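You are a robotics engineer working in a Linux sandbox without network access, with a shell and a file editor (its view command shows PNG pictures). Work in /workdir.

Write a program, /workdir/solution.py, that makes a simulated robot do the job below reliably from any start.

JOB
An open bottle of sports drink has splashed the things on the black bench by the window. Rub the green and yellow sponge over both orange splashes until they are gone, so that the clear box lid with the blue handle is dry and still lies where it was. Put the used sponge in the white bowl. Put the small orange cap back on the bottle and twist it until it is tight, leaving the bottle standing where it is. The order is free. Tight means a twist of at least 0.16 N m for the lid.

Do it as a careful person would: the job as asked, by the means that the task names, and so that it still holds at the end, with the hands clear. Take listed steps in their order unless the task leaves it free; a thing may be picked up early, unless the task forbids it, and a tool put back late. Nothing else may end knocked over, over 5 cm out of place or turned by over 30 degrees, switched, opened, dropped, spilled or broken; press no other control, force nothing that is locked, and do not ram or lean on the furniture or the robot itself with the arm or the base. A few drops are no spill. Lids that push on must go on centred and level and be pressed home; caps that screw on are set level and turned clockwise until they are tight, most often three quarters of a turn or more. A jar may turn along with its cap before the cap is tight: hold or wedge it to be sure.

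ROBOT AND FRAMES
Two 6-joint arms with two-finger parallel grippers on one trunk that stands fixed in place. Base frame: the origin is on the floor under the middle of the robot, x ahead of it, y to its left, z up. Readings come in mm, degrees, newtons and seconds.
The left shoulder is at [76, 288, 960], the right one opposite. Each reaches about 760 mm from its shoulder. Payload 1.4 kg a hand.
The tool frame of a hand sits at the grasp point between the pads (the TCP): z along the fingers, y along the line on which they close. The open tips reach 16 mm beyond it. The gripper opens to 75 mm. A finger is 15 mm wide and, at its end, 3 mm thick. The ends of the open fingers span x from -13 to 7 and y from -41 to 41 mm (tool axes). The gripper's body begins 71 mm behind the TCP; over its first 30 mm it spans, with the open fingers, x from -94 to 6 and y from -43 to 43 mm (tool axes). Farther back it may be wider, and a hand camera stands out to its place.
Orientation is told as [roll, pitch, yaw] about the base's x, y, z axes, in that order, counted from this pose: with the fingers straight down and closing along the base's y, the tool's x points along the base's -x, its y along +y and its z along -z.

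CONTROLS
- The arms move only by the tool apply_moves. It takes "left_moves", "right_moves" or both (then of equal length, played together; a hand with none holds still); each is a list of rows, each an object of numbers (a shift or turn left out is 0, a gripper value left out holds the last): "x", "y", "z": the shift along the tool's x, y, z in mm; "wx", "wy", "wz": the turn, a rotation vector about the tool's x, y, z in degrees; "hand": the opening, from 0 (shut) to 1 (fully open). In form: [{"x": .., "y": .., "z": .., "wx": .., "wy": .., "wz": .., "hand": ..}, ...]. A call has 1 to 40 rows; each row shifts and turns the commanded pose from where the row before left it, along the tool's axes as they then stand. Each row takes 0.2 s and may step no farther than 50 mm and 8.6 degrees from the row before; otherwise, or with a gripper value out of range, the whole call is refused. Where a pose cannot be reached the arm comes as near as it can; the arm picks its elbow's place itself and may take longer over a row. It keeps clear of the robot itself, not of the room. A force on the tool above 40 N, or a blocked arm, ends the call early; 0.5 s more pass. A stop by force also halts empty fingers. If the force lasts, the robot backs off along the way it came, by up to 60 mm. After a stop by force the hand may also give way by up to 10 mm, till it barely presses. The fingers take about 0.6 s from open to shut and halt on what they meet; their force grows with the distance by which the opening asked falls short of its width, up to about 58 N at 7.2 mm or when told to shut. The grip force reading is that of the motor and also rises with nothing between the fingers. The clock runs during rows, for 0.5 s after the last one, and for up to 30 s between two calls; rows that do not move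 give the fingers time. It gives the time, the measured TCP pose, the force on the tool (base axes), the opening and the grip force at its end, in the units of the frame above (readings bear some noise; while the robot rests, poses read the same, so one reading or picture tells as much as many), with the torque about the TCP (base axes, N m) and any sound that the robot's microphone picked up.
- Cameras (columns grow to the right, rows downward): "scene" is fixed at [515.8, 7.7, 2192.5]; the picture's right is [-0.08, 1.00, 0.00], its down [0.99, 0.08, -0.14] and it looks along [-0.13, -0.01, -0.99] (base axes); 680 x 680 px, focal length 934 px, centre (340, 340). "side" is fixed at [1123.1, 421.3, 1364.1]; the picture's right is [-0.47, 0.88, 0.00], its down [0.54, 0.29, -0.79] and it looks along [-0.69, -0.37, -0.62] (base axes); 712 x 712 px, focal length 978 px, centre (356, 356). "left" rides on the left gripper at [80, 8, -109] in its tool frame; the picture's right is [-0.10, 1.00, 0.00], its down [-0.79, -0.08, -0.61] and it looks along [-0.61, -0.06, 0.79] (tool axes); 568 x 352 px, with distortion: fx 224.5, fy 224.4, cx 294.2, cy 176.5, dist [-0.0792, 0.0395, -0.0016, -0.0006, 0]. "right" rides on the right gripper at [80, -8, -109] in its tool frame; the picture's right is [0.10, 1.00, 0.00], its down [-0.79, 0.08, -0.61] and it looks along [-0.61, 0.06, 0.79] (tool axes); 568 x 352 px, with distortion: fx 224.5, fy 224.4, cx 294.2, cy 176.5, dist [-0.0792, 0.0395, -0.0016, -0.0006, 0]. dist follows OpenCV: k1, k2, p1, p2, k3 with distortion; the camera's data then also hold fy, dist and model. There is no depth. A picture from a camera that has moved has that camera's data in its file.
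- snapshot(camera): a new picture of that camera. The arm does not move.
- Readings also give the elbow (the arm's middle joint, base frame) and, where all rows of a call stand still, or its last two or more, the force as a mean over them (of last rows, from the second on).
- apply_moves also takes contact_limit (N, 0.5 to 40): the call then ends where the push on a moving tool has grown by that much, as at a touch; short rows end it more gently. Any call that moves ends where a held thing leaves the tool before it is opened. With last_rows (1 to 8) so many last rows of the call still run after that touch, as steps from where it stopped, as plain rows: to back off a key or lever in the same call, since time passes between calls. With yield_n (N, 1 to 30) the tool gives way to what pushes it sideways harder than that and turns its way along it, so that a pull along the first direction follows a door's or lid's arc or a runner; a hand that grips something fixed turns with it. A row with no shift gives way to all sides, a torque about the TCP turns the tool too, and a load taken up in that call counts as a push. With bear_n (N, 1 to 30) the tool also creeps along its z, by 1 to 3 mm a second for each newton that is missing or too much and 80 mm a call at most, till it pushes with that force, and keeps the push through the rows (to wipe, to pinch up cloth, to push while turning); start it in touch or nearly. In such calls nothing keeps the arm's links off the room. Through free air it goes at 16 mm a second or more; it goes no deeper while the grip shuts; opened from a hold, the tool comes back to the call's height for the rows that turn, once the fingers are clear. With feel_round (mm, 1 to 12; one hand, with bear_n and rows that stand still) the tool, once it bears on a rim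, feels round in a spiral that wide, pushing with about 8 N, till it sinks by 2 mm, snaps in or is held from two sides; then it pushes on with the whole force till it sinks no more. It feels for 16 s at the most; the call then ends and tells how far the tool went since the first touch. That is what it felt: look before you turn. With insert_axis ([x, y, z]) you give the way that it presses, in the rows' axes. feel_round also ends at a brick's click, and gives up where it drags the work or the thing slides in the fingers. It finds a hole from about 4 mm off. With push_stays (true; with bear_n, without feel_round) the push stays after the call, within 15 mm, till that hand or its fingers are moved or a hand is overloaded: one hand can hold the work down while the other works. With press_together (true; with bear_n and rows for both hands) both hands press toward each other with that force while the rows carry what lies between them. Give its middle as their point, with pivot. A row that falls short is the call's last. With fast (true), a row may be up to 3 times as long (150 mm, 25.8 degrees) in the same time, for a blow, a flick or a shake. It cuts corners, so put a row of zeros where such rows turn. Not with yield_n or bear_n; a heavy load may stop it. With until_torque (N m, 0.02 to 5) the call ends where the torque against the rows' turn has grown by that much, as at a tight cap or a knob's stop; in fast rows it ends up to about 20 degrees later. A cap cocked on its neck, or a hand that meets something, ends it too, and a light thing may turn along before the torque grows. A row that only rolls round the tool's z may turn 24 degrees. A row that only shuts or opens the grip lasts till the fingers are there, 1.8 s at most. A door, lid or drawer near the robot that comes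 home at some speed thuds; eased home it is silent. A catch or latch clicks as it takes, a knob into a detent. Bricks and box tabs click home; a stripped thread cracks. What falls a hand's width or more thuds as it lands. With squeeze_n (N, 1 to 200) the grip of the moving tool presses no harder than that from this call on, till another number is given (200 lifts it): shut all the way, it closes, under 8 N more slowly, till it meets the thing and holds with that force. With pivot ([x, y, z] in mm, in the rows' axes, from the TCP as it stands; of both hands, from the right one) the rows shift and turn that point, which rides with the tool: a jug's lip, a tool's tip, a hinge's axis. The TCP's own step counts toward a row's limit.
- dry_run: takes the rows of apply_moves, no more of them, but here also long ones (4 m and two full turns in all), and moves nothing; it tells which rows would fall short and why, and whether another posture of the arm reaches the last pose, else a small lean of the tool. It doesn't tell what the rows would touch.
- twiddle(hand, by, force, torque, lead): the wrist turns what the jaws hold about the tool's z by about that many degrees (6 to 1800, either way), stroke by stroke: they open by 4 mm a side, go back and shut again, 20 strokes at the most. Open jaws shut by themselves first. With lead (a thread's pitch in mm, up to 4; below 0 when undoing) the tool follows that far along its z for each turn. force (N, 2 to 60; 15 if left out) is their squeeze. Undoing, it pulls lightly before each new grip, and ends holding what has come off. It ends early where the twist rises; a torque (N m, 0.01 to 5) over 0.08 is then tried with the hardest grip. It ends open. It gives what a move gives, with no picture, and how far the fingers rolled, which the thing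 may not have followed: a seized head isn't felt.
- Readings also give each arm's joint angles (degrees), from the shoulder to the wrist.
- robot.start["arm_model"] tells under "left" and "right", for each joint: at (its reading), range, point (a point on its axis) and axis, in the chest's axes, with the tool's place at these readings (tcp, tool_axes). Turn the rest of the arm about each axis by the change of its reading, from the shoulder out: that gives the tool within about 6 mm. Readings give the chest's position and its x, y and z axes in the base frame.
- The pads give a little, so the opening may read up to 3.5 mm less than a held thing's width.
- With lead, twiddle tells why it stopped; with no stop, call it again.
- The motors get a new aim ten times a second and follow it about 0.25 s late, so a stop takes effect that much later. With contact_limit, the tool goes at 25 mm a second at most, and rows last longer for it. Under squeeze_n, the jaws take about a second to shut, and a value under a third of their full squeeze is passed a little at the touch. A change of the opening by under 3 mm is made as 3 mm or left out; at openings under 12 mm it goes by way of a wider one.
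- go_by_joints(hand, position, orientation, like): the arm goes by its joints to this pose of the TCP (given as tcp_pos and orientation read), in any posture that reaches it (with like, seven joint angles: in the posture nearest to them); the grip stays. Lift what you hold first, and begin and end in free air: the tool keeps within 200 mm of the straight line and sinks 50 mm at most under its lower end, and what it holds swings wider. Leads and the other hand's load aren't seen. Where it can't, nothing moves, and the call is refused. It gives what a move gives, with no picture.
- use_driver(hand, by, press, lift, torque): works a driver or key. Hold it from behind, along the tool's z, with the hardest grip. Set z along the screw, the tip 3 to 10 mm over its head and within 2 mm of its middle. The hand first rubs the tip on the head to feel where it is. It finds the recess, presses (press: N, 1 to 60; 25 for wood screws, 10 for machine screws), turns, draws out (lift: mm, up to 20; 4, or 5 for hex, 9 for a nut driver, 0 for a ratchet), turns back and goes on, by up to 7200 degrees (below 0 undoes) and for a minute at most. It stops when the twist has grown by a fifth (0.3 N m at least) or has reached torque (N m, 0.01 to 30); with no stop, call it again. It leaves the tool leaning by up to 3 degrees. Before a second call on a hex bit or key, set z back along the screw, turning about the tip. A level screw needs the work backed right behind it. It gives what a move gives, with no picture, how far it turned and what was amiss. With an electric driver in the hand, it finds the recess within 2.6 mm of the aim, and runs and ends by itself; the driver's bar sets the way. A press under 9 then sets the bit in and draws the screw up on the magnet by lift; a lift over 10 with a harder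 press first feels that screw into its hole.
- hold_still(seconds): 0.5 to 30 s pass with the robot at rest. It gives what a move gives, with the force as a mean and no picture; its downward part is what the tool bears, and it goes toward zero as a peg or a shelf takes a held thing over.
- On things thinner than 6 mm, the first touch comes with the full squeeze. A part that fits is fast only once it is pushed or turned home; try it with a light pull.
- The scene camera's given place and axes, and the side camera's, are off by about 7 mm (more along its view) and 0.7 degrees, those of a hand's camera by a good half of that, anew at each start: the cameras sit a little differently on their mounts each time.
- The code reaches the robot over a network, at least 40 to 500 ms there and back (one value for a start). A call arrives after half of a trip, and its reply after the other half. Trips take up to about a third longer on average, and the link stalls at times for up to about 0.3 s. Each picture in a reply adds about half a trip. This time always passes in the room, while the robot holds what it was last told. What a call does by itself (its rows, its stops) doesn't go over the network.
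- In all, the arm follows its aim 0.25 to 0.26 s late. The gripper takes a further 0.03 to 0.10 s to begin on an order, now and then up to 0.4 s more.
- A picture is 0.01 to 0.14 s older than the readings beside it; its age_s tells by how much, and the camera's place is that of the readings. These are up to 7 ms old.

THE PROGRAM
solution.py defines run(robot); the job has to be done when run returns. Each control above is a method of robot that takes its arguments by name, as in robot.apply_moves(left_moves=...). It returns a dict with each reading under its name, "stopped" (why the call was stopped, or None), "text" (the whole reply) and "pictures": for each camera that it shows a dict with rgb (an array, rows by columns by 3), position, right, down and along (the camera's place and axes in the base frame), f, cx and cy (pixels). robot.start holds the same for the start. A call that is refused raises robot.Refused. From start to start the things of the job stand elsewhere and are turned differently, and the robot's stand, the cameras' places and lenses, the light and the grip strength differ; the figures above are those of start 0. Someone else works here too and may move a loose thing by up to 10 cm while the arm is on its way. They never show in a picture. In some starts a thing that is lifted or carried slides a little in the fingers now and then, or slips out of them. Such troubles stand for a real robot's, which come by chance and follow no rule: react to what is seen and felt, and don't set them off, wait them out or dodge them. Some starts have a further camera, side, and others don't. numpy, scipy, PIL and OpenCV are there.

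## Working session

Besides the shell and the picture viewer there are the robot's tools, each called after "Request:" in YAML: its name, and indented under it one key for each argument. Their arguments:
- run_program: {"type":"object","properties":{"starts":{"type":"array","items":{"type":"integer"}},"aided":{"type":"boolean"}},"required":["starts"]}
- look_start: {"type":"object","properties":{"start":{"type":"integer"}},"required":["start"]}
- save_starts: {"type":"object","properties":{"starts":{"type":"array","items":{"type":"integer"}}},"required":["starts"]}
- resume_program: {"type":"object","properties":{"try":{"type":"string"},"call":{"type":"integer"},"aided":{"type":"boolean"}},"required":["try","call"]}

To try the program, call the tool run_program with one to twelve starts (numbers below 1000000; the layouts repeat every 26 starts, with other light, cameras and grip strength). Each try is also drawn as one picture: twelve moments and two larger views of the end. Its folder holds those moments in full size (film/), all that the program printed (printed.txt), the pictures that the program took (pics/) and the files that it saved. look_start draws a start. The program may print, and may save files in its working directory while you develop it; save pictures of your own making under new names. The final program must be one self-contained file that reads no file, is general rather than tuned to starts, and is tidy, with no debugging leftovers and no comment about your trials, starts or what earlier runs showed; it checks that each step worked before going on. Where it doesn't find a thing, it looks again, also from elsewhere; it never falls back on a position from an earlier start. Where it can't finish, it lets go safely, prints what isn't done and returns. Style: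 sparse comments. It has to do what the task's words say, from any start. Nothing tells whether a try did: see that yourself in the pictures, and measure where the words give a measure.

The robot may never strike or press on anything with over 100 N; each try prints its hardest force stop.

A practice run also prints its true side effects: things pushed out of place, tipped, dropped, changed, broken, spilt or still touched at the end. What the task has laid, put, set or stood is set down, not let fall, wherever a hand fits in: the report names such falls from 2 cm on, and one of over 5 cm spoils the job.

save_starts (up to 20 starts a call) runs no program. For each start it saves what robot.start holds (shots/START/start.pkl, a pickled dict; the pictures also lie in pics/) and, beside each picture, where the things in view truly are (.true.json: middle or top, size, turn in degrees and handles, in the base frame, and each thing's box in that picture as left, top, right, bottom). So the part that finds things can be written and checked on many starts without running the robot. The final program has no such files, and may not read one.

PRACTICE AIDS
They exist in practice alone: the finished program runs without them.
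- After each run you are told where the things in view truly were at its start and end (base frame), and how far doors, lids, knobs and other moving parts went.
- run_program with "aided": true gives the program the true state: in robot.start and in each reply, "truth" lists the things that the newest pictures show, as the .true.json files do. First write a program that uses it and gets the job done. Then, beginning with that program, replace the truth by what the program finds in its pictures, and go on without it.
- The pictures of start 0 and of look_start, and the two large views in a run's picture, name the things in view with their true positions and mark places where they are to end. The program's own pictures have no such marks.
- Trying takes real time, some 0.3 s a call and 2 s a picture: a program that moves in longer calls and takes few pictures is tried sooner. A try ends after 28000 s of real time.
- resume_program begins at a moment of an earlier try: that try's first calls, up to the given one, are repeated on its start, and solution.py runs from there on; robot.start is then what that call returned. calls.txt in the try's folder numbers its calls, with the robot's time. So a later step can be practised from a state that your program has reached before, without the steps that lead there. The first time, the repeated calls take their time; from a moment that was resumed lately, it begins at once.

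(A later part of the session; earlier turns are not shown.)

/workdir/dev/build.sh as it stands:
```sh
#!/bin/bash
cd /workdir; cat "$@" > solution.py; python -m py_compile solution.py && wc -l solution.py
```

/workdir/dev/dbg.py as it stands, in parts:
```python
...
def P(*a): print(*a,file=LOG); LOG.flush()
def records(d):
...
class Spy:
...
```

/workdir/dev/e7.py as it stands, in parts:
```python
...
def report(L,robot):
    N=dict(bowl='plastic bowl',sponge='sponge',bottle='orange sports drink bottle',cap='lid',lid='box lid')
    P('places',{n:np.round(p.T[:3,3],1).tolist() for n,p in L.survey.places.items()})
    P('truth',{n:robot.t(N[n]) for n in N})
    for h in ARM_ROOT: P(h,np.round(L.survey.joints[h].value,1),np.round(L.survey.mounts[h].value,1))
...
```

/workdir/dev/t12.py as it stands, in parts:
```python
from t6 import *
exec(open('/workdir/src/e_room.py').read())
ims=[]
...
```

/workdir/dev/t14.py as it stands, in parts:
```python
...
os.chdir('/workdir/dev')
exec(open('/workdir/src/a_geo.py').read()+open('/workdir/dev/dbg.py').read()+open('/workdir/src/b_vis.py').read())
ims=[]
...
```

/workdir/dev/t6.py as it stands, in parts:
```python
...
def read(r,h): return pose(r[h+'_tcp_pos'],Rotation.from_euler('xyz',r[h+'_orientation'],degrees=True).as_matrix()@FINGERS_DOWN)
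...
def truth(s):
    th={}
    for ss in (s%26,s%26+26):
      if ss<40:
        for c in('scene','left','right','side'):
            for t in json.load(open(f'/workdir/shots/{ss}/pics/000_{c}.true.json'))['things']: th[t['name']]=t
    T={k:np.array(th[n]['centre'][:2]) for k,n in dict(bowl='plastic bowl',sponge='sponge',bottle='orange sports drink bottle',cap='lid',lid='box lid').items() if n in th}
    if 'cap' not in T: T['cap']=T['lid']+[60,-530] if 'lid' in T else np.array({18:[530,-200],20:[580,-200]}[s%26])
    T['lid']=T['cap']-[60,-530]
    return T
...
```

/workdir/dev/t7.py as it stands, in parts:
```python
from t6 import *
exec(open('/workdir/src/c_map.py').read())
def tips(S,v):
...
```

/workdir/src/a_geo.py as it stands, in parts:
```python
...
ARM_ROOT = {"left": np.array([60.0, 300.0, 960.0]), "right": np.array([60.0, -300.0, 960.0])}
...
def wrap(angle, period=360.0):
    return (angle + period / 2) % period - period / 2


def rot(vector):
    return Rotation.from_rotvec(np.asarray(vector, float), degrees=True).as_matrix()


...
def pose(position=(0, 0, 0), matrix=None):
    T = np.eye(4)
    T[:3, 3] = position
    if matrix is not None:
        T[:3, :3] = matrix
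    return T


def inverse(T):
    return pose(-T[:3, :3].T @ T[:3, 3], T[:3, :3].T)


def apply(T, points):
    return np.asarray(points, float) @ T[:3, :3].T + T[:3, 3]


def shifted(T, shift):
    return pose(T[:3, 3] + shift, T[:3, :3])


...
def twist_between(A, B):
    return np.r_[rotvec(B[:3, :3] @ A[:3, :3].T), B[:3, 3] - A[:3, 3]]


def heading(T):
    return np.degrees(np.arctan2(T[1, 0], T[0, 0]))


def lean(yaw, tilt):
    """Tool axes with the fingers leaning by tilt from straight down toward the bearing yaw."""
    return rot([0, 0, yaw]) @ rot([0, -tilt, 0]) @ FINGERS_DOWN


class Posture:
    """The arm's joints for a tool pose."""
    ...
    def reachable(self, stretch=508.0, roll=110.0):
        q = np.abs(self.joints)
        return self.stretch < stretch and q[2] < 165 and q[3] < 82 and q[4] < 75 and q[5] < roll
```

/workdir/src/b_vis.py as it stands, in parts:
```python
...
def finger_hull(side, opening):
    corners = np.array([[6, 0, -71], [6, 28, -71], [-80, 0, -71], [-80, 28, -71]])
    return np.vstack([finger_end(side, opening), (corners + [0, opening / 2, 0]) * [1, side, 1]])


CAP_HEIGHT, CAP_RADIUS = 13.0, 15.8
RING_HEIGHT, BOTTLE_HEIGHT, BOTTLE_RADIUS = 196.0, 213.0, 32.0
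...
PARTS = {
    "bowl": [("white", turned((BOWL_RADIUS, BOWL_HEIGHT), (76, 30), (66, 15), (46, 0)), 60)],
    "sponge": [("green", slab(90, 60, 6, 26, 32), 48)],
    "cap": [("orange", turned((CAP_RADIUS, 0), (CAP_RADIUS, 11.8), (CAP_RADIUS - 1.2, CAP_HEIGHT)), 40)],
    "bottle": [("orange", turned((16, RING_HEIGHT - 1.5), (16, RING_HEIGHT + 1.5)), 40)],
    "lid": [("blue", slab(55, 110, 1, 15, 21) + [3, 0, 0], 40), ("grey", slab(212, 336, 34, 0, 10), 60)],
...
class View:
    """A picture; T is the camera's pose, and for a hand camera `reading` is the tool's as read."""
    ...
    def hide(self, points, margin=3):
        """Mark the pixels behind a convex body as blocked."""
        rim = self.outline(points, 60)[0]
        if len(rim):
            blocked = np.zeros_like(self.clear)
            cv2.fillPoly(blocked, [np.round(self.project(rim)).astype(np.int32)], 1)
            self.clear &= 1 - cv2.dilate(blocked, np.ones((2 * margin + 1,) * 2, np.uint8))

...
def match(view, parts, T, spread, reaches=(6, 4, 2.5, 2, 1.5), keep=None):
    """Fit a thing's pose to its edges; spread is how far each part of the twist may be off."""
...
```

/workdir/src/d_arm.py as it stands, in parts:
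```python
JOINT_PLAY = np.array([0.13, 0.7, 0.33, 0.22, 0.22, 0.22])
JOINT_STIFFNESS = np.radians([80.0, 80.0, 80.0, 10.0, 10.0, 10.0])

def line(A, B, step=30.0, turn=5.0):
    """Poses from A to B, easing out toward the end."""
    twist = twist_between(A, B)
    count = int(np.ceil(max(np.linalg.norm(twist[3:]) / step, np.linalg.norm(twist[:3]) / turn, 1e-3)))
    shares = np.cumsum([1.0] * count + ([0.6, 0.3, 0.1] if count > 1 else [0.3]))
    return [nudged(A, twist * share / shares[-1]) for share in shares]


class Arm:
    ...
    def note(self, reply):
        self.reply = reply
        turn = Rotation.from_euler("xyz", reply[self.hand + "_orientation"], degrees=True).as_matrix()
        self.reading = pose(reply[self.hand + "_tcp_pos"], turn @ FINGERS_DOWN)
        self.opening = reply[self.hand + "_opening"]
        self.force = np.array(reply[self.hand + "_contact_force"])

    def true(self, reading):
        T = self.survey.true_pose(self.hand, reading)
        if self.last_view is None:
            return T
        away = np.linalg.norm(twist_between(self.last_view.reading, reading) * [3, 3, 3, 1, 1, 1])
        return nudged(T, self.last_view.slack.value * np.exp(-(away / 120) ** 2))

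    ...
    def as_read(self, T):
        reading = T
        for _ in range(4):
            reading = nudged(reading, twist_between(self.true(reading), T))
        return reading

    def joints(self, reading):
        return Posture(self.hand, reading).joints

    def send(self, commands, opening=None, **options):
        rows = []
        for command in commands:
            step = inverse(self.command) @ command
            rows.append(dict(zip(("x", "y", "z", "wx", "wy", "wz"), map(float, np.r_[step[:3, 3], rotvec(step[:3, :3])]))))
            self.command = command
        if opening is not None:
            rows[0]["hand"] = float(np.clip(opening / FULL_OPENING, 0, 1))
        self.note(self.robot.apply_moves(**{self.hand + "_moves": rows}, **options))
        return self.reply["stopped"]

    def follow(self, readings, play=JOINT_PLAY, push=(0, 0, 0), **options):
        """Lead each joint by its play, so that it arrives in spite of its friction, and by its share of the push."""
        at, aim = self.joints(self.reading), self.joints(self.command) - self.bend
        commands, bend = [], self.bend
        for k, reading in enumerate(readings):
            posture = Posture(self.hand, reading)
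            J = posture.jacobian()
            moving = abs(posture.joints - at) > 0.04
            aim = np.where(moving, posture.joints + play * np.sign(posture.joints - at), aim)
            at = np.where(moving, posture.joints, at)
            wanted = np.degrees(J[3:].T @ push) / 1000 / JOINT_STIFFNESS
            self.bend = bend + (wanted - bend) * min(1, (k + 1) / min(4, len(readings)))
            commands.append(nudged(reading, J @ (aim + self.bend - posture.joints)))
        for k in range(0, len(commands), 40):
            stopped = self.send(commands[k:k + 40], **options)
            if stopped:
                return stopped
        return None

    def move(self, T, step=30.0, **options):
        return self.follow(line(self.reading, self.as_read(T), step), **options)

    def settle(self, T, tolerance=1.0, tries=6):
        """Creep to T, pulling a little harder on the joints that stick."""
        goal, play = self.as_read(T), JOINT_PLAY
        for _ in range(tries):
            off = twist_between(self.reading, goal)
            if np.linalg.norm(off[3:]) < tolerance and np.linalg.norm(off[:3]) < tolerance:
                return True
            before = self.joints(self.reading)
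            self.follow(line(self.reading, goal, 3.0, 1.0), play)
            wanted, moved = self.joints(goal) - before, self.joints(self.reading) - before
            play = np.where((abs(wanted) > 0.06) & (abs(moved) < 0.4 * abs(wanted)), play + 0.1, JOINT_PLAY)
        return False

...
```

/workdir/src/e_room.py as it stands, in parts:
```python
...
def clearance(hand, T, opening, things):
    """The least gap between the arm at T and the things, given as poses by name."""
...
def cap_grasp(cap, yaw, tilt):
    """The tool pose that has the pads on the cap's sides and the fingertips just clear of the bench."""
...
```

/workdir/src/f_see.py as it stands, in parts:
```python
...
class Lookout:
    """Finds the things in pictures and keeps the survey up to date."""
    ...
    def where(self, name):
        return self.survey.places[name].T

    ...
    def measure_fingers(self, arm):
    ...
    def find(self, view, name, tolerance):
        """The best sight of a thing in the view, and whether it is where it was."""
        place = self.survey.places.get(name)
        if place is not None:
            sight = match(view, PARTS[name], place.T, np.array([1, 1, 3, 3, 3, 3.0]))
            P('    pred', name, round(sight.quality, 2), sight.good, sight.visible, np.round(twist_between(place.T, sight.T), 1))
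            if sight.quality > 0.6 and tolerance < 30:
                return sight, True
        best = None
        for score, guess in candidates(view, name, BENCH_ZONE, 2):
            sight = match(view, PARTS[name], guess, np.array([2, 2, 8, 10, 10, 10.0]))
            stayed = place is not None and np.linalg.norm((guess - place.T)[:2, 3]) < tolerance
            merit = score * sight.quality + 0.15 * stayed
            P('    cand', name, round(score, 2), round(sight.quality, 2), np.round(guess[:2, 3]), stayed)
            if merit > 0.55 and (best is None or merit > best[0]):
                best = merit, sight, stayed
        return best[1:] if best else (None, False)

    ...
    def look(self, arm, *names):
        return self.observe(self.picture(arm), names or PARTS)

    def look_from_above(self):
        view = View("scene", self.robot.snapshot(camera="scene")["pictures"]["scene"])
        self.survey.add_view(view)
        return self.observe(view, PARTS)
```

View /workdir/dev/m0.png

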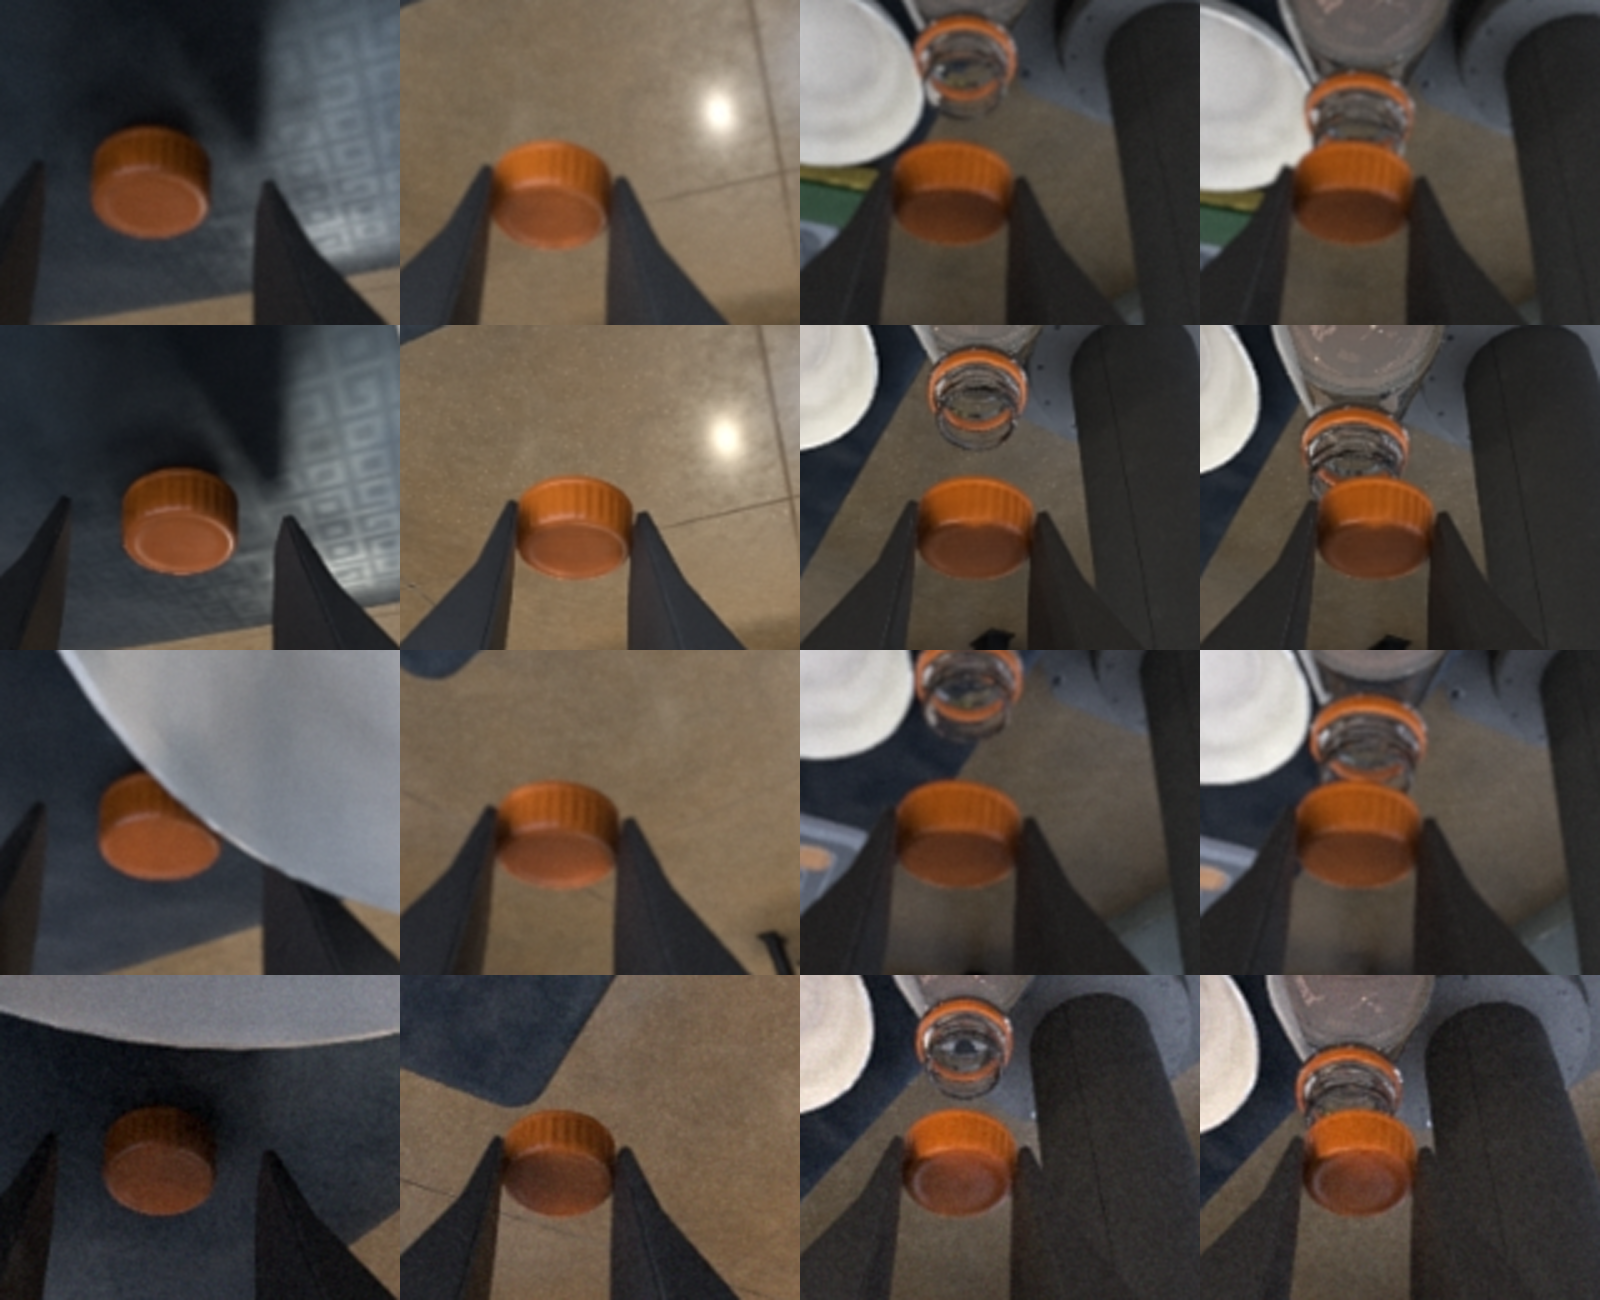

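```bash
cd /workdir && cat > dev/off.py <<'EOF'
import sys,os
os.chdir('/workdir/dev')
def load(*extra,sub=()):
    src=''.join(open('/workdir/'+f).read() for f in ('src/a_geo.py','dev/dbg.py','src/b_vis.py','src/c_map.py','src/d_arm.py','src/e_room.py','src/f_see.py')+extra)
    for a,b in sub:
        assert a in src,a
        src=src.replace(a,b)
    g={}; exec(src,g); return g
class Feed:
    """replays snapshots only"""
    def __init__(s,R):
        s.R=R; s.start=R[0][2]; s.i=0; s.truth={}; s.see(s.start); s.last=s.start
    def see(s,r):
        for t in r.get('truth') or []: s.truth[t['name']]=t
    def step(s,L):
        while True:
            s.i+=1; n,k,r=s.R[s.i]; s.see(r)
            if n=='snapshot': s.pic=r; return
            s.last=r
            for a in L.arms.values(): a.note(r)
    def snapshot(s,camera): return s.pic
EOF
cat > dev/t15.py <<'EOF'
from off import *
import numpy as np
def go(sub=(),verbose=True,starts=(0,1,4,7,9,12,13,16,18,19,20)):
  g=load(sub=sub); globals().update({k:v for k,v in g.items() if not k.startswith('__')}); E=[]
  for s in starts:
    R=REC.get(s) or records(f'009_start{s}'); REC[s]=R; F=Feed(R); L=Lookout(F); a=L.arms['right']
    for _ in range(2): F.step(L); L.measure_fingers(a)
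    for _ in range(4): F.step(L); L.look(a,*(['cap','bottle','bowl','sponge','lid']))
    for _ in range(3): F.step(L); L.look(a,'cap')
    bl=[x.blur.value[0] for x in L.survey.sights if x.place is L.survey.places['cap']]
    F.step(L); v=a.look()
    for side in(-1,1): v.hide(apply(v.tool,finger_hull(side,v.opening)),1)
    m=match(v,PARTS['cap'],L.where('cap'),np.array([0,0,0,3,3,0.]))
    grip=inverse(v.tool)@m.T; d0=(m.T-L.where('cap'))[:3,3]
    def held(grip):
        v=a.look()
        for side in(-1,1): v.hide(apply(v.tool,finger_hull(side,v.opening)),1)
        m=match(v,PARTS['cap'],v.tool@grip,np.array([0,0,0,.01,.01,2.])); return (m.T-v.tool@grip)[2,3]
    F.step(L); h=[held(grip)]; L.held['right']=('cap',grip); out=''
    for k in range(5):
        F.step(L); h.append(held(grip)); L.look(a,'bottle'); v=a.last_view
        C=v.tool@grip; est=apply(C,[0,0,6.5])-apply(L.where('bottle'),[0,0,213])
        tr=np.array(F.truth['lid']['centre'])-F.truth['orange sports drink bottle']['centre']-[0,0,106.5]
        yaw=heading(v.tool)+180; e=rot([0,0,-yaw])@(est-tr)
        out+=' [%4.1f %4.1f %4.1f] %d/%.1f'%(*e,F.truth['lid']['tilt'],np.degrees(np.arccos(C[2,2])))
        if k>=3: E.append(e)
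    br=[x.blur.value[0] for x in L.survey.sights if x.place is L.survey.places['bottle']]
    if verbose: print(s,out,'\n    slip',np.round(h,1),'capblur',np.round(bl,1),'ring',np.round(br,1),'g',np.round(grip[:3,3],1))
  print(np.round(np.mean(E,0),2),np.round(np.std(E,0),2))
REC={}
if __name__=='__main__': go()
EOF
cd dev && time python t15.py
```

```text
0  [-3.1 -0.7 -0.9] 1/0.3 [-2.8 -0.9 -1.6] 1/0.2 [-2.6 -0.4 -1.7] 4/0.3 [-2.4 -1.1 -1.4] 4/0.2 [-2.3 -0.8 -1.9] 4/0.2 
    slip [0.3 0.6 0.2 0.3 0.3 0.2] capblur [ 0.2 -0.2  0.2 -0.2 -0.2 -0.2 -0.5] ring [ 0.5  0.4  0.2 -0.2 -0.1 -0.2  0.2  0. ] g [-1.2 -0.5 20.2]
1  [-4.1 -0.8  0.6] 1/0.6 [-4.0  0.4 -0.2] 2/0.3 [-2.6 -0.0 -0.9] 2/0.4 [-2.6  0.1 -1.8] 2/0.9 [-2.9 -0.1 -1.9] 2/0.2 
    slip [0.5 0.6 0.8 0.6 0.5 0.3] capblur [ 0.2  0.1 -0.2 -0.3 -0.3 -0.4 -0.5] ring [ 0.6  0.5  0.3  0.3 -0.3 -0.3 -0.3  0.1  0.1] g [-0.6 -0.5 19.5]
4  [-2.9 -0.2 -1.7] 1/0.1 [-2.2 -0.1 -1.8] 0/0.3 [-1.3 -0.3 -4.1] 0/0.1 [-0.3 -0.1 -4.2] 0/0.2 [-0.4  0.0 -4.3] 0/0.3 
    slip [ 0.   0.5  0.3 -0.1  0.  -0.2] capblur [ 0.2  0.2  0.1 -0.3 -0.2 -0.4 -0.4] ring [ 0.3 -0.  -0.3 -0.3 -0.3 -0.3 -0. ] g [-0.7  0.2 21.5]
7  [-2.3 -0.9 -0.7] 0/0.7 [-2.9 -0.4 -0.2] 1/0.4 [-1.9  0.3 -1.1] 1/0.4 [-2.0  0.3 -2.2] 2/0.5 [-1.5 -0.1 -2.1] 2/0.8 
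    slip [ 0.1  0.3  0.1 -0.1 -0.6 -0.1] capblur [ 0.  -0.  -0.1 -0.5 -0.3 -0.2 -0.4] ring [ 0.7  0.3  0.2  0.2 -0.3 -0.3 -0.4  0.3  0.1] g [-2.4 -0.4 22.2]
9  [-1.7 -0.5 -1.5] 1/0.8 [-1.7 -0.4 -1.5] 1/0.7 [-2.3 -0.7 -1.2] 1/0.5 [-2.0 -0.1 -2.0] 0/0.5 [-1.6 -0.6 -1.6] 1/0.7 
    slip [-2.8 -3.  -2.9 -1.8 -1.7 -1.9] capblur [-0.3 -0.3 -0.4  0.1  0.1  0.1 -0.5] ring [0.3 0.2 0.2 0.2 0.1 0. ] g [-2.6 -0.3 19. ]
12  [-1.4 -0.3 -2.2] 1/0.2 [-1.5 -0.3 -2.1] 0/0.5 [-1.3  0.0 -1.5] 0/0.6 [-1.9 -0.3 -2.9] 1/0.1 [-1.7 -0.4 -2.6] 0/0.1 
    slip [ 0.3  0.   0.1 -0.1 -0.3 -0.1] capblur [-0.3 -0.4  0.5 -0.1 -0.1 -0.3 -0.6] ring [ 0.3  0.4  0.3 -0.2 -0.3 -0.3  0.3  0.2] g [-1.6 -0.4 22.1]
13  [-2.3  0.4 -0.8] 2/0.4 [-2.3  0.4 -0.9] 2/0.3 [-1.9  0.6 -0.5] 2/0.4 [-2.2 -0.4 -1.8] 3/0.7 [-1.9 -0.5 -2.2] 2/0.6 
    slip [ 0.1 -0.2 -0.1  0.3 -1.2  0.3] capblur [ 0.   0.4  0.1 -0.3 -0.5 -0.5 -0.4] ring [ 0.1  0.1 -0.3 -0.4 -0.3  0.3  0.2] g [-1.5 -0.1 21.3]
16  [-1.6  0.2 -2.4] 0/0.7 [-0.0 -0.5 -3.8] 0/0.4 [-0.0  0.4 -4.4] 0/0.2 [-0.2 -0.5 -5.7] 0/0.0 [ 0.7 -0.4 -5.2] 0/0.2 
    slip [ 0.2  0.1 -0.2  0.4 -0.1 -0.7] capblur [ 0.  -0.1 -0.1 -0.3 -0.4 -0.3 -0.4] ring [ 0.3 -0.3 -0.2 -0.3 -0.3  0.1  0.1] g [-1.  -0.2 21.8]
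18  [-2.6 -0.6 -1.5] 1/0.6 [-2.2 -0.5 -1.8] 0/0.4 [-1.6  0.1 -2.9] 0/0.4 [-2.2  0.2 -2.8] 1/1.4 [-2.1 -0.2 -2.5] 1/0.7 
    slip [ 0.3  0.3  0.3 -0.  -0.  -0.7] capblur [-0.1  0.1 -0.2 -0.3 -0.4 -0.4 -0.5] ring [ 0.3  0.2 -0.3 -0.3 -0.2 -0.2  0.2] g [ 0.8 -0.2 19.7]
19  [-4.3 -0.2  0.5] 0/0.1 [-1.9  0.1 -1.2] 0/0.1 [-1.7 -0.1 -1.2] 1/0.7 [-1.3 -0.1 -1.3] 1/0.4 [-2.3  0.3 -2.1] 1/0.7 
    slip [ 0.2 -0.1 -0.2  0.2  0.1 -0.3] capblur [-0.1  0.2 -0.2 -0.3 -0.4 -0.5 -0.5] ring [ 0.4  0.2 -0.2 -0.1 -0.2 -0.2  0.2] g [-0.9 -0.1 21.2]
20  [-1.8  0.3 -2.9] 0/0.3 [-0.5  0.6 -3.2] 0/0.1 [ 1.1 -0.5 -5.1] 1/0.4 [ 1.2  0.3 -5.0] 1/0.1 [ 1.5 -0.1 -5.3] 0/0.5 
    slip [-0.   0.1 -0.1 -0.  -0.  -0. ] capblur [-0.3 -0.4  0.2 -0.2 -0.4 -0.2 -0.5] ring [ 0.3 -0.  -0.2 -0.2 -0.4 -0.2 -0.2] g [ 0.1  0.  21.7]
[-1.39 -0.22 -2.86] [1.23 0.35 1.37]
real	0m12.923s
user	0m12.719s
sys	0m0.389s
```

```bash
cd /workdir/dev && cat > t16.py <<'EOF'
from t15 import *
for rh,cr,rr in [(196,15.5,16),(198,15.5,16),(200,15.5,16),(200,15.5,15.8),(200,15.3,15.8),(202,15.5,15.8)]:
    print(rh,cr,rr,end=' ')
    go([('196.0, 213.0',f'{rh}, 213.0'),('13.0, 15.8\n',f'13.0, {cr}\n'),('(16, RING',f'({rr}, RING')],False)
EOF
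time python t16.py; cat > t17.py <<'EOF'
from off import *
globals().update({k:v for k,v in load().items() if not k.startswith('__')})
ims=[]
for s in (1,7,12,19):
    R=[r for n,k,r in records(f'009_start{s}') if n=='snapshot']
    p=R[-3]['pictures']['right']['rgb']; v=View('right',R[-3]['pictures']['right'])
    o=v.colour['orange'][70:130,260:350]; i,j=np.nonzero(o>45); ci,cj=int(i.mean())+70,int(j.mean())+260
    ims.append(cv2.resize(p[ci-30:ci+40,cj-32:cj+32],None,fx=7,fy=7,interpolation=cv2.INTER_LANCZOS4))
cv2.imwrite('/workdir/dev/m0.png',np.hstack(ims)[::-1,::-1,::-1])
EOF
python t17.py
```

```text
196 15.5 16 [-2.23 -0.32 -2.48] [1.31 0.33 1.33]
198 15.5 16 [-1.89 -0.31 -0.94] [1.36 0.31 1.4 ]
200 15.5 16 [-1.36 -0.33  0.48] [1.31 0.3  1.31]
200 15.5 15.8 [-1.33 -0.34  0.55] [1.35 0.33 1.34]
200 15.3 15.8 [-1.94 -0.4   0.92] [1.37 0.3  1.38]
202 15.5 15.8 [-0.85 -0.37  1.99] [1.38 0.31 1.34]
real	1m6.558s
user	1m6.589s
sys	0m0.383s
```

View /workdir/dev/m0.png

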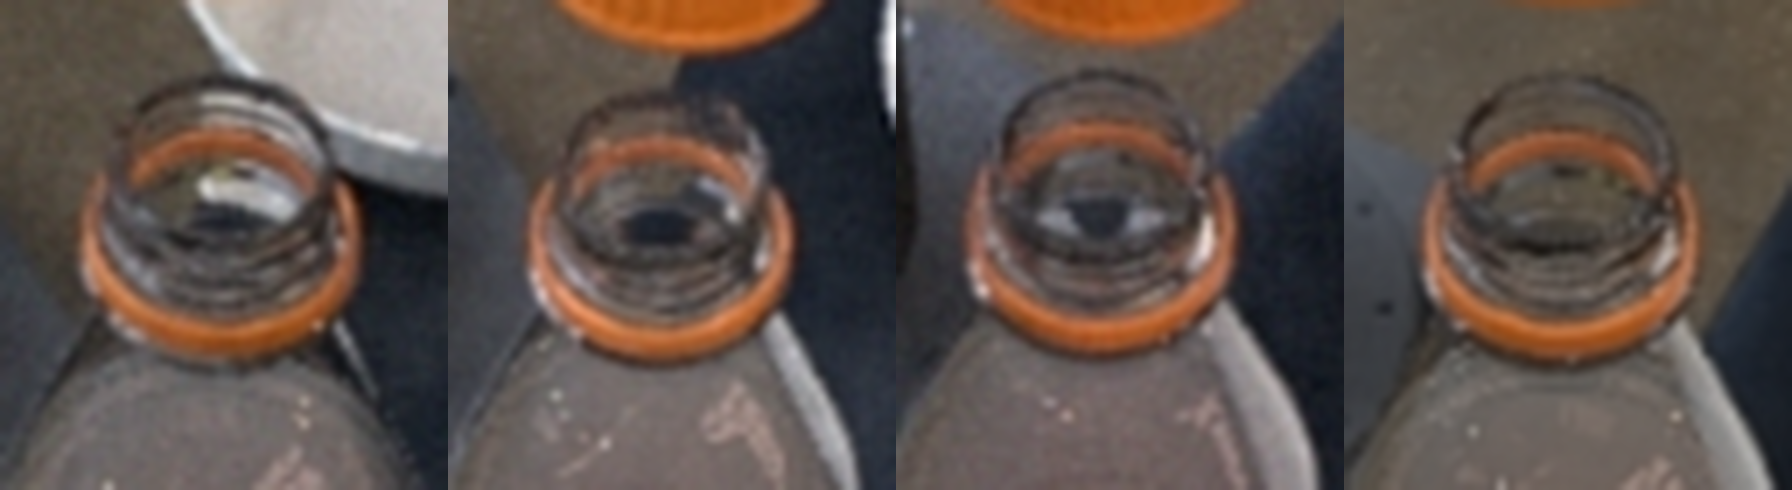

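```bash
cd /workdir && sed -i 's/196.0, 213.0/200.0, 213.0/; s/= 13.0, 15.8$/= 13.0, 15.7/' src/b_vis.py && cd dev && python - <<'EOF'
import json,numpy as np
for s in range(26):
    th={}
    for ss in (s,s+26):
      if ss<40:
        for c in('scene','left','right','side'):
            try:
              for t in json.load(open(f'/workdir/shots/{ss}/pics/000_{c}.true.json'))['things']: th[t['name']]=t
            except FileNotFoundError: pass
    f=lambda n:(th[n]['centre'][:2],th[n].get('yaw')) if n in th else None
    print(s,'sp',f('sponge'),'bowl',f('plastic bowl')[0],'bot',f('orange sports drink bottle')[0],'lid',f('box lid'),'cap',f('lid') and f('lid')[0])
print(th['sponge'],th.keys())
from off import *
g=load()
import glob
for d in sorted(glob.glob('/workdir/runs/009*')):
    last={}
    for i,(n,k,r) in enumerate(g['records'](d.split('/')[-1])):
        for t in r.get('truth') or []:
            if t['name'] in last and t['name']!='lid' and 'centre' in t and np.linalg.norm(np.subtract(t['centre'],last[t['name']]))>2: print(d,i,t['name'],last[t['name']],t['centre'])
            if 'centre' in t: last[t['name']]=t['centre']
EOF
grep -A14 "^#9 snap" /workdir/runs/009_start3/log.txt | grep -i bottle; grep -i "cand bottle" /workdir/runs/009_start3/log.txt
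```

```text
0 sp ([398.0, 100.0], None) bowl [446.0, -58.0] bot [400.0, -244.0] lid None cap [530.0, -200.0]
1 sp ([452.0, 90.0], None) bowl [448.0, -61.0] bot [367.0, -222.0] lid ([470.0, 330.0], 90.0) cap [530.0, -200.0]
2 sp ([447.0, 146.0], None) bowl [441.0, -18.0] bot [397.0, -209.0] lid ([470.0, 380.0], 90.0) cap None
3 sp ([448.0, 71.0], None) bowl [451.0, -83.0] bot [503.0, -317.0] lid None cap [580.0, -200.0]
4 sp ([538.0, 97.0], None) bowl [498.0, -68.0] bot [437.0, -240.0] lid None cap [530.0, -200.0]
5 sp ([491.0, 133.0], None) bowl [489.0, -27.0] bot [407.0, -173.0] lid ([470.0, 380.0], 90.0) cap [530.0, -150.0]
6 sp ([553.0, 101.0], None) bowl [513.0, -65.0] bot [375.0, -280.0] lid ([470.0, 330.0], 90.0) cap [530.0, -200.0]
7 sp ([384.0, 141.0], None) bowl [420.0, -10.0] bot [365.0, -169.0] lid ([420.0, 380.0], 90.0) cap [480.0, -150.0]
8 sp ([473.0, 145.0], None) bowl [476.0, -17.0] bot [386.0, -278.0] lid ([420.0, 380.0], 90.0) cap [480.0, -150.0]
9 sp ([439.0, 28.0], None) bowl [452.0, -124.0] bot [406.0, -277.0] lid None cap [480.0, -250.0]
10 sp ([427.0, 144.0], None) bowl [470.0, -10.0] bot [408.0, -163.0] lid ([470.0, 380.0], 90.0) cap [530.0, -150.0]
11 sp ([510.0, 99.0], None) bowl [478.0, -50.0] bot [381.0, -296.0] lid ([470.0, 330.0], 90.0) cap [530.0, -200.0]
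12 sp ([470.0, 50.0], None) bowl [477.0, -106.0] bot [379.0, -306.0] lid ([470.0, 280.0], 90.0) cap [530.0, -250.0]
13 sp ([490.0, 57.0], None) bowl [411.0, -113.0] bot [395.0, -341.0] lid ([470.0, 280.0], 90.0) cap [530.0, -250.0]
14 sp ([563.0, 111.0], None) bowl [448.0, -39.0] bot [439.0, -245.0] lid ([470.0, 330.0], 90.0) cap [530.0, -200.0]
15 sp ([482.0, 151.0], None) bowl [494.0, -2.0] bot [425.0, -253.0] lid None cap [530.0, -150.0]
16 sp ([395.0, 55.0], None) bowl [435.0, -116.0] bot [437.0, -364.0] lid None cap [530.0, -250.0]
17 sp ([491.0, 99.0], None) bowl [388.0, -64.0] bot [358.0, -225.0] lid ([420.0, 330.0], 90.0) cap [480.0, -200.0]
18 sp ([392.0, 75.0], None) bowl [537.0, -63.0] bot [450.0, -250.0] lid None cap None
19 sp ([492.0, 99.0], None) bowl [394.0, -59.0] bot [373.0, -312.0] lid None cap [530.0, -200.0]
20 sp ([488.0, 95.0], None) bowl [519.0, -69.0] bot [493.0, -288.0] lid None cap None
21 sp ([548.0, 141.0], None) bowl [470.0, -10.0] bot [386.0, -240.0] lid ([470.0, 380.0], 90.0) cap [530.0, -150.0]
22 sp ([440.0, 142.0], None) bowl [458.0, -6.0] bot [438.0, -221.0] lid None cap [530.0, -150.0]
23 sp ([372.0, 144.0], None) bowl [467.0, -28.0] bot [365.0, -261.0] lid None cap [530.0, -150.0]
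24 sp ([474.0, 90.0], None) bowl [420.0, -60.0] bot [384.0, -312.0] lid ([420.0, 330.0], 90.0) cap [480.0, -200.0]
25 sp ([342.0, 92.0], None) bowl [437.0, -69.0] bot [376.0, -247.0] lid None cap [480.0, -200.0]
{'name': 'sponge', 'centre': [342.0, 92.0, 456.0], 'corners': [[293.0, 69.0, 443.0], [382.0, 56.0, 443.0], [391.0, 115.0, 443.0], [302.0, 128.0, 457.0]], 'top_z': 472.0, 'box': [417, 472, 486, 558]} dict_keys(['sponge', 'plastic bowl', 'orange sports drink bottle', 'lid'])
    cand bottle 0.67 0.8 [ 528. -318.] False
```

```bash
cd /workdir/dev && cat > lay.py <<'EOF'
from off import *
import json,numpy as np
globals().update({k:v for k,v in load().items() if not k.startswith('__')})
def layout(s):
    th={}
    for ss in (s%26,s%26+26):
      if ss<40:
        for c in('scene','left','right','side'):
            try:
              for t in json.load(open(f'/workdir/shots/{ss}/pics/000_{c}.true.json'))['things']: th[t['name']]=t
            except FileNotFoundError: pass
    T={k:np.array(th[n]['centre'][:2]) for k,n in dict(bowl='plastic bowl',sponge='sponge',bottle='orange sports drink bottle',cap='lid',lid='box lid').items() if n in th}
    if 'cap' not in T: T['cap']=T['lid']+[60,-530] if 'lid' in T else np.array({18:[530,-200],20:[580,-200]}[s%26])
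    T['lid']=T['cap']-[60,-530]
    c=np.array(th['sponge']['corners'])[:,:2]; e=[c[1]-c[0],c[2]-c[1]]; e=max(e,key=np.linalg.norm); yaw=wrap(np.degrees(np.arctan2(e[1],e[0])),180)
    return {k:pose([*v,440],rot([0,0,yaw if k=='sponge' else 0])) for k,v in T.items()}
if __name__=='__main__':
  for s in range(26):
    T=layout(s); S=T['sponge']; b=np.degrees(np.arctan2(S[1,3]-300,S[0,3]-60)); out=''
    for hand in('left','right'):
      ok=[]
      for tilt in range(-20,61,5):
        st=[]
        for flip in(0,180):
          for off in (0,15,-15):
            R=lean(heading(S)+flip,tilt); G=pose(apply(S,[off,0,14])-R@[-2,0,16],R); p=Posture(hand,G)
            if p.reachable(520): st.append(p.stretch)
        if st: ok.append((min(st),tilt))
      out+=f' {hand} '+(' tilts %d..%d best %.0f'%(min(t for a,t in ok if a<505),max(t for a,t in ok if a<505),min(ok)[0]) if ok and min(ok)[0]<505 else str(np.round(ok[:0]+sorted(ok)[:1])))
    B=T['bowl']; bb=np.degrees(np.arctan2(B[1,3]-300,B[0,3]-60)); bw=[]
    for tilt in range(0,61,10):
        R=lean(bb,tilt); bw.append(int(Posture('left',pose(B[:3,3]+[0,0,20]-R@[-2,0,16],R)).stretch))
    Ld=T['lid']; lw=[]
    for tilt in range(0,61,20):
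        R=lean(0,tilt); lw.append(int(Posture('left',pose(apply(Ld,[40,-108,22])-R@[-2,0,16],R)).stretch))
    print(s,np.round(S[:2,3]),'yaw %.0f rel %.0f'%(heading(S),wrap(heading(S)-b,180)),out,'bowl',bw,'wipe',lw)
EOF
python lay.py
```

```text
0 [398. 100.] yaw 10 rel 40  left  tilts -10..60 best 383 right  tilts 30..60 best 474 bowl [600, 557, 519, 487, 465, 453, 453] wipe [535, 458, 411, 409]
1 [452.  90.] yaw 6 rel 34  left  tilts 5..60 best 409 right  tilts 40..60 best 494 bowl [603, 560, 522, 490, 467, 455, 456] wipe [535, 458, 411, 409]
2 [447. 146.] yaw -16 rel 6  left  tilts 0..60 best 375 right [] bowl [572, 530, 493, 462, 441, 431, 433] wipe [530, 453, 405, 405]
3 [448.  71.] yaw 45 rel 76  left  tilts -20..50 best 485 right  tilts 25..60 best 453 bowl [619, 576, 538, 505, 482, 469, 468] wipe [580, 501, 448, 439]
4 [538.  97.] yaw -14 rel 9  left  tilts 20..60 best 442 right [] bowl [642, 599, 560, 527, 502, 488, 485] wipe [535, 458, 411, 409]
5 [491. 133.] yaw -64 rel -43  left  tilts 10..60 best 433 right [] bowl [612, 569, 531, 498, 475, 463, 462] wipe [530, 453, 405, 405]
6 [553. 101.] yaw 8 rel 30  left  tilts 30..60 best 466 right [] bowl [651, 608, 568, 535, 510, 495, 492] wipe [535, 458, 411, 409]
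7 [384. 141.] yaw 27 rel 54  left  tilts -20..60 best 381 right  tilts 35..60 best 473 bowl [553, 511, 474, 445, 424, 416, 420] wipe [487, 412, 370, 379]
8 [473. 145.] yaw 35 rel 56  left  tilts 0..60 best 443 right [[507.  60.]] bowl [597, 554, 516, 484, 462, 450, 451] wipe [487, 412, 370, 379]
9 [439.  28.] yaw 8 rel 43  left  tilts 10..60 best 438 right  tilts 20..60 best 448 bowl [647, 604, 565, 531, 507, 492, 489] wipe [502, 429, 387, 391]
10 [427. 144.] yaw -22 rel 1  left  tilts -5..55 best 363 right [] bowl [588, 546, 508, 477, 455, 444, 445] wipe [530, 453, 405, 405]
11 [510.  99.] yaw -1 rel 23  left  tilts 15..60 best 432 right [] bowl [617, 574, 536, 503, 480, 467, 466] wipe [535, 458, 411, 409]
12 [470.  50.] yaw -90 rel -59  left  tilts -20..60 best 478 right  tilts 50..60 best 503 bowl [651, 608, 569, 535, 510, 496, 492] wipe [544, 469, 421, 418]
13 [490.  57.] yaw -6 rel 23  left  tilts 15..60 best 433 right [[511.  55.]] bowl [614, 571, 533, 501, 477, 465, 464] wipe [544, 469, 421, 418]
14 [563. 111.] yaw 0 rel 21  left  tilts 30..60 best 461 right [] bowl [589, 547, 509, 478, 456, 445, 446] wipe [535, 458, 411, 409]
15 [482. 151.] yaw 14 rel 34  left  tilts 5..60 best 411 right [] bowl [602, 559, 521, 489, 466, 455, 455] wipe [530, 453, 405, 405]
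16 [395.  55.] yaw 16 rel 53  left  tilts -5..60 best 417 right  tilts 15..60 best 435 bowl [631, 588, 549, 516, 492, 478, 477] wipe [544, 469, 421, 418]
17 [491.  99.] yaw -3 rel 22  left  tilts 10..60 best 419 right [] bowl [567, 525, 487, 457, 436, 426, 430] wipe [492, 417, 376, 383]
18 [392.  75.] yaw -74 rel -40  left  tilts -5..60 best 387 right  tilts 30..60 best 492 bowl [667, 624, 584, 551, 525, 509, 505] wipe [535, 458, 411, 409]
19 [492.  99.] yaw -86 rel -61  left  tilts -20..60 best 481 right [] bowl [567, 525, 487, 457, 436, 427, 430] wipe [535, 458, 411, 409]
20 [488.  95.] yaw -14 rel 11  left  tilts 10..60 best 413 right [] bowl [657, 614, 575, 541, 516, 501, 497] wipe [580, 501, 448, 439]
21 [548. 141.] yaw -35 rel -17  left  tilts 20..60 best 442 right [] bowl [588, 546, 508, 477, 455, 444, 445] wipe [530, 453, 405, 405]
22 [440. 142.] yaw 7 rel 30  left  tilts -5..60 best 383 right [] bowl [577, 535, 498, 467, 445, 435, 437] wipe [530, 453, 405, 405]
23 [372. 144.] yaw -32 rel -5  left  tilts -15..50 best 336 right [] bowl [596, 554, 516, 484, 462, 450, 451] wipe [530, 453, 405, 405]
24 [474.  90.] yaw -9 rel 18  left  tilts 10..60 best 409 right [] bowl [584, 542, 504, 473, 451, 440, 442] wipe [492, 417, 376, 383]
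25 [342.  92.] yaw -8 rel 28  left  tilts -15..55 best 345 right  tilts -20..60 best 489 bowl [601, 558, 520, 488, 465, 454, 454] wipe [492, 417, 376, 383]
```

```bash
cd /workdir && python - <<'EOF'
import re
p='src/d_arm.py'; s=open(p).read()
s=s.replace('''def line(A, B''','''class Trouble(Exception):
    """A step did not work out."""


def line(A, B''')
s=s.replace('''        self.note(self.robot.apply_moves(**{self.hand + "_moves": rows}, **options))
        return self.reply["stopped"]
''','''        reply = self.robot.apply_moves(**{self.hand + "_moves": rows}, **options)
        self.note(reply)
        stopped = reply["stopped"] or next((key for key in reply if "out of reach" in key), None)
        if stopped:
            self.relax()
            raise Trouble(stopped)

    def relax(self):
        """Command the pose that the arm is in, so that the command is known again."""
        self.command, self.bend = self.reading, np.zeros(6)
        self.note(self.robot.go_by_joints(
            hand=self.hand, position=self.reply[self.hand + "_tcp_pos"],
            orientation=self.reply[self.hand + "_orientation"], like=self.reply[self.hand + "_joint angles"]))
''')
s=s.replace('''        for k in range(0, len(commands), 40):
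            stopped = self.send(commands[k:k + 40], **options)
            if stopped:
                return stopped
        return None
''','''        for k in range(0, len(commands), 40):
            self.send(commands[k:k + 40], **options)
''')
s=s.replace("        return self.follow(line(self.reading, self.as_read(T), step), **options)","        self.follow(line(self.reading, self.as_read(T), step), **options)")
s=s.replace('''        self.force = np.array(reply[self.hand + "_contact_force"])
''','''        self.force = np.array(reply[self.hand + "_contact_force"])
        self.torque = np.array(reply[self.hand + "_wrist_torque"])
''')
s=s.replace('''    def settle(self, T, tolerance=1.0, tries=6):''','''    def travel(self, T, **options):
        """Straight up, across above everything on the bench, and straight down."""
        if self.T[2, 3] < CRUISE - 15:
            self.move(shifted(self.T, [0, 0, CRUISE - self.T[2, 3]]))
        top = shifted(T, [0, 0, max(0.0, CRUISE - T[2, 3])])
        if abs(self.joints(self.reading)[5] - self.joints(top)[5]) > 130:
            halfway = (self.T[:3, 3] + top[:3, 3]) / 2
            self.move(pose(halfway, lean(bearing(self.hand, halfway), 15)))
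        self.move(top, **options)
        if T[2, 3] < CRUISE:
            self.move(T)

    def settle(self, T, tolerance=1.2, tries=3):''')
s=s.replace("JOINT_PLAY = ","CRUISE = 770.0\nJOINT_PLAY = ",1)
open(p,'w').write(s)
p='src/a_geo.py'; s=open(p).read()
s=s.replace('''def lean(yaw''','''def bearing(hand, point):
    x, y = point[:2] - ARM_ROOT[hand][:2]
    return np.degrees(np.arctan2(y, x))


def lean(yaw''')
open(p,'w').write(s)
p='src/f_see.py'; s=open(p).read()
s=s.replace("merit > 0.55","merit > 0.5")
open(p,'w').write(s)
EOF
cat > dev/e8.py <<'EOF'
def survey_arm(L,hand):
    a=L.arms[hand]; m=np.array([1,1 if hand=='right' else -1,1]); s=m[1]
    a.travel(pose(np.array([430,-250,830])*m,lean(0,25)))
    for o in (75,30):
        a.grip(o); L.measure_fingers(a)
    a.grip(75)
    for p,y,t in [([400,-150,800],0,-20),([400,-150,800],70,0),([400,-150,800],-50,0),([420,-230,770],0,10)]:
        a.travel(pose(np.array(p)*m,lean(y*s,t))); P(L.look(a))
def report(L,robot):
    N=dict(bowl='plastic bowl',sponge='sponge',bottle='orange sports drink bottle',cap='lid',lid='box lid')
    P('places',{n:np.round(p.T[:3,3],1).tolist() for n,p in L.survey.places.items()})
    P('truth',{n:robot.t(N[n]) for n in N})
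def cap_in(L,v,T,spread):
    m=match(v,PARTS['cap'],T,np.array(spread)); P('held',round(m.quality,2),m.good,np.round(twist_between(T,m.T),1)); return m
def bare(L,a):
    v=a.look()
    for side in(-1,1): v.hide(apply(v.tool,finger_hull(side,v.opening)),1)
    return v
def run(robot):
    robot=Spy(robot); L=Lookout(robot); a=L.arms['right']; l=L.arms['left']
    l.travel(pose([330,330,850],lean(0,0)))
    survey_arm(L,'right'); report(L,robot)
    things={n:L.where(n) for n in('bottle','bowl')}
    opts=[]
    for tilt in range(0,45,5):
        for yaw in range(-120,121,10):
            G=cap_grasp(L.where('cap'),yaw,tilt)
            if Posture('right',a.as_read(G)).reachable(500):
                c=min(clearance('right',shifted(G,[0,0,h]),55,things) for h in(0,30,60,100,150,200))
                opts.append((min(c,30)-.4*abs(tilt-17)-.02*abs(yaw),c,yaw,tilt))
    _,c,yaw,tilt=max(opts); P('grasp',c,yaw,tilt)
    G=lambda h:shifted(cap_grasp(L.where('cap'),yaw,tilt),[0,0,h])
    a.travel(G(120),opening=55); L.look(a,'cap','bottle','bowl')
    a.move(G(30)); L.look(a,'cap')
    a.move(G(0.5),step=5); a.settle(G(0.5),1.5,2); L.look(a,'cap'); a.settle(G(0.5),1.5,2)
    a.grip(0,squeeze_n=40)
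    v=bare(L,a); grip=inverse(v.tool)@cap_in(L,v,L.where('cap'),[0,0,0,3,3,0.]).T
    L.held['right']=('cap',grip)
    a.move(shifted(a.T,[0,0,20]),step=8)
    neck=lambda:apply(L.where('bottle'),[0,0,BOTTLE_HEIGHT])
    y0=bearing('right',neck())
    def at(yw,h,d=0,tip=0):
        """tool pose for the cap's mouth at height h over the neck"""
        C=pose(neck()+rot([0,0,yw])@[d,0,h],rot([0,0,yw])@rot([0,tip,0])@rot([0,0,-yaw])@rot([0,0,heading(L.where('cap'))]))
        return C@inverse(grip)
    def off(yw): return rot([0,0,-yw])@(apply(a.T,grip[:3,3])-neck())
    robot.watch=['lid','orange sports drink bottle']
    a.travel(at(y0,40)); L.look(a,'bottle')
    yw=y0+100
    a.move(at(y0+50,35)); L.look(a,'bottle')
    a.move(at(yw,25)); L.look(a,'bottle')
    TIP=9
    a.move(at(yw,7,4.5,TIP),step=5); a.settle(at(yw,7,4.5,TIP),1.2,2); L.look(a,'bottle'); P('hover',np.round(off(yw),1))
    a.move(at(yw,1.5,4.5,TIP),step=2); P('low',np.round(off(yw),1))
    def bear(d,tip,push,rows=2):
        a.follow([a.as_read(at(yw,off(yw)[2]-.7,d,tip))]*rows,push=(0,0,-push)); P('   off',d,tip,np.round(off(yw),1)); return off(yw)[2]
    z=off(yw)[2]
    for k in range(6):
        z,z1=bear(4.5,TIP,2),z
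        if z1-z<.4: break
    z0=z; robot.snapshot(camera='right')
    for d in np.arange(3,-8,-1.5):
        z=bear(d,TIP,2)
        if z<z0-3: break
    robot.snapshot(camera='right')
    for tip in (6,3,0): z=bear(min(0,d*tip/TIP),tip,3)
    z=bear(0,0,5); z=bear(0,0,5); L.look(a,'bottle')
    P('DROP',round(z0-z,1),'z0',round(z0,1),'STATE',robot.n)
    if z0-z<4.5: return
    v=a.last_view; c=apply(v.tool,grip[:3,3]); ray=c-v.T[:3,3]; dz=-6.5-off(yw)[2]
    grip[:3,3]=apply(inverse(v.tool),c+ray*dz/ray[2]); P('refined',np.round(off(yw),1))
    PUSH=20
    def turn(angles,push):
        h=off(0)[2]; a.follow([a.as_read(at(x,h-.3)) for x in angles],push=(0,0,-push))
        P('   turn',round(angles[-1]-y0),np.round(off(angles[-1]),1),np.round(twist_between(a.T,at(angles[-1],h))[:3],1))
    tight=0
    for stroke in range(5):
        turn([yw]*4,PUSH)
        for k in range(10):
            turn([yw-20*k-x for x in (5,10,15,20)],PUSH)
            if abs(a.torque[2])>.2 or k%3==0: robot.snapshot(camera='right')
            if abs(a.torque[2])>.25: tight+=1
            if tight>=2: break
        end=yw-20*k-20
        turn([end]*4,0); L.look(a,'bottle')
        h=off(0)[2]
        a.grip(46)
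        if tight>=2: break
        a.follow([a.as_read(at(x,h)) for x in np.arange(end,yw+1,8)]); a.settle(at(yw,h)); robot.snapshot(camera='right')
        a.grip(20,squeeze_n=40)
    a.move(shifted(a.T,[0,0,40]),step=10); robot.snapshot(camera='right')
EOF
cat > dev/b.sh <<'EOF'
#!/bin/bash
cd /workdir; dev/build.sh src/a_geo.py dev/dbg.py src/b_vis.py src/c_map.py src/d_arm.py src/e_room.py src/f_see.py "$@"
EOF
chmod +x dev/b.sh; dev/b.sh dev/e8.py
```

```text
855 solution.py
```

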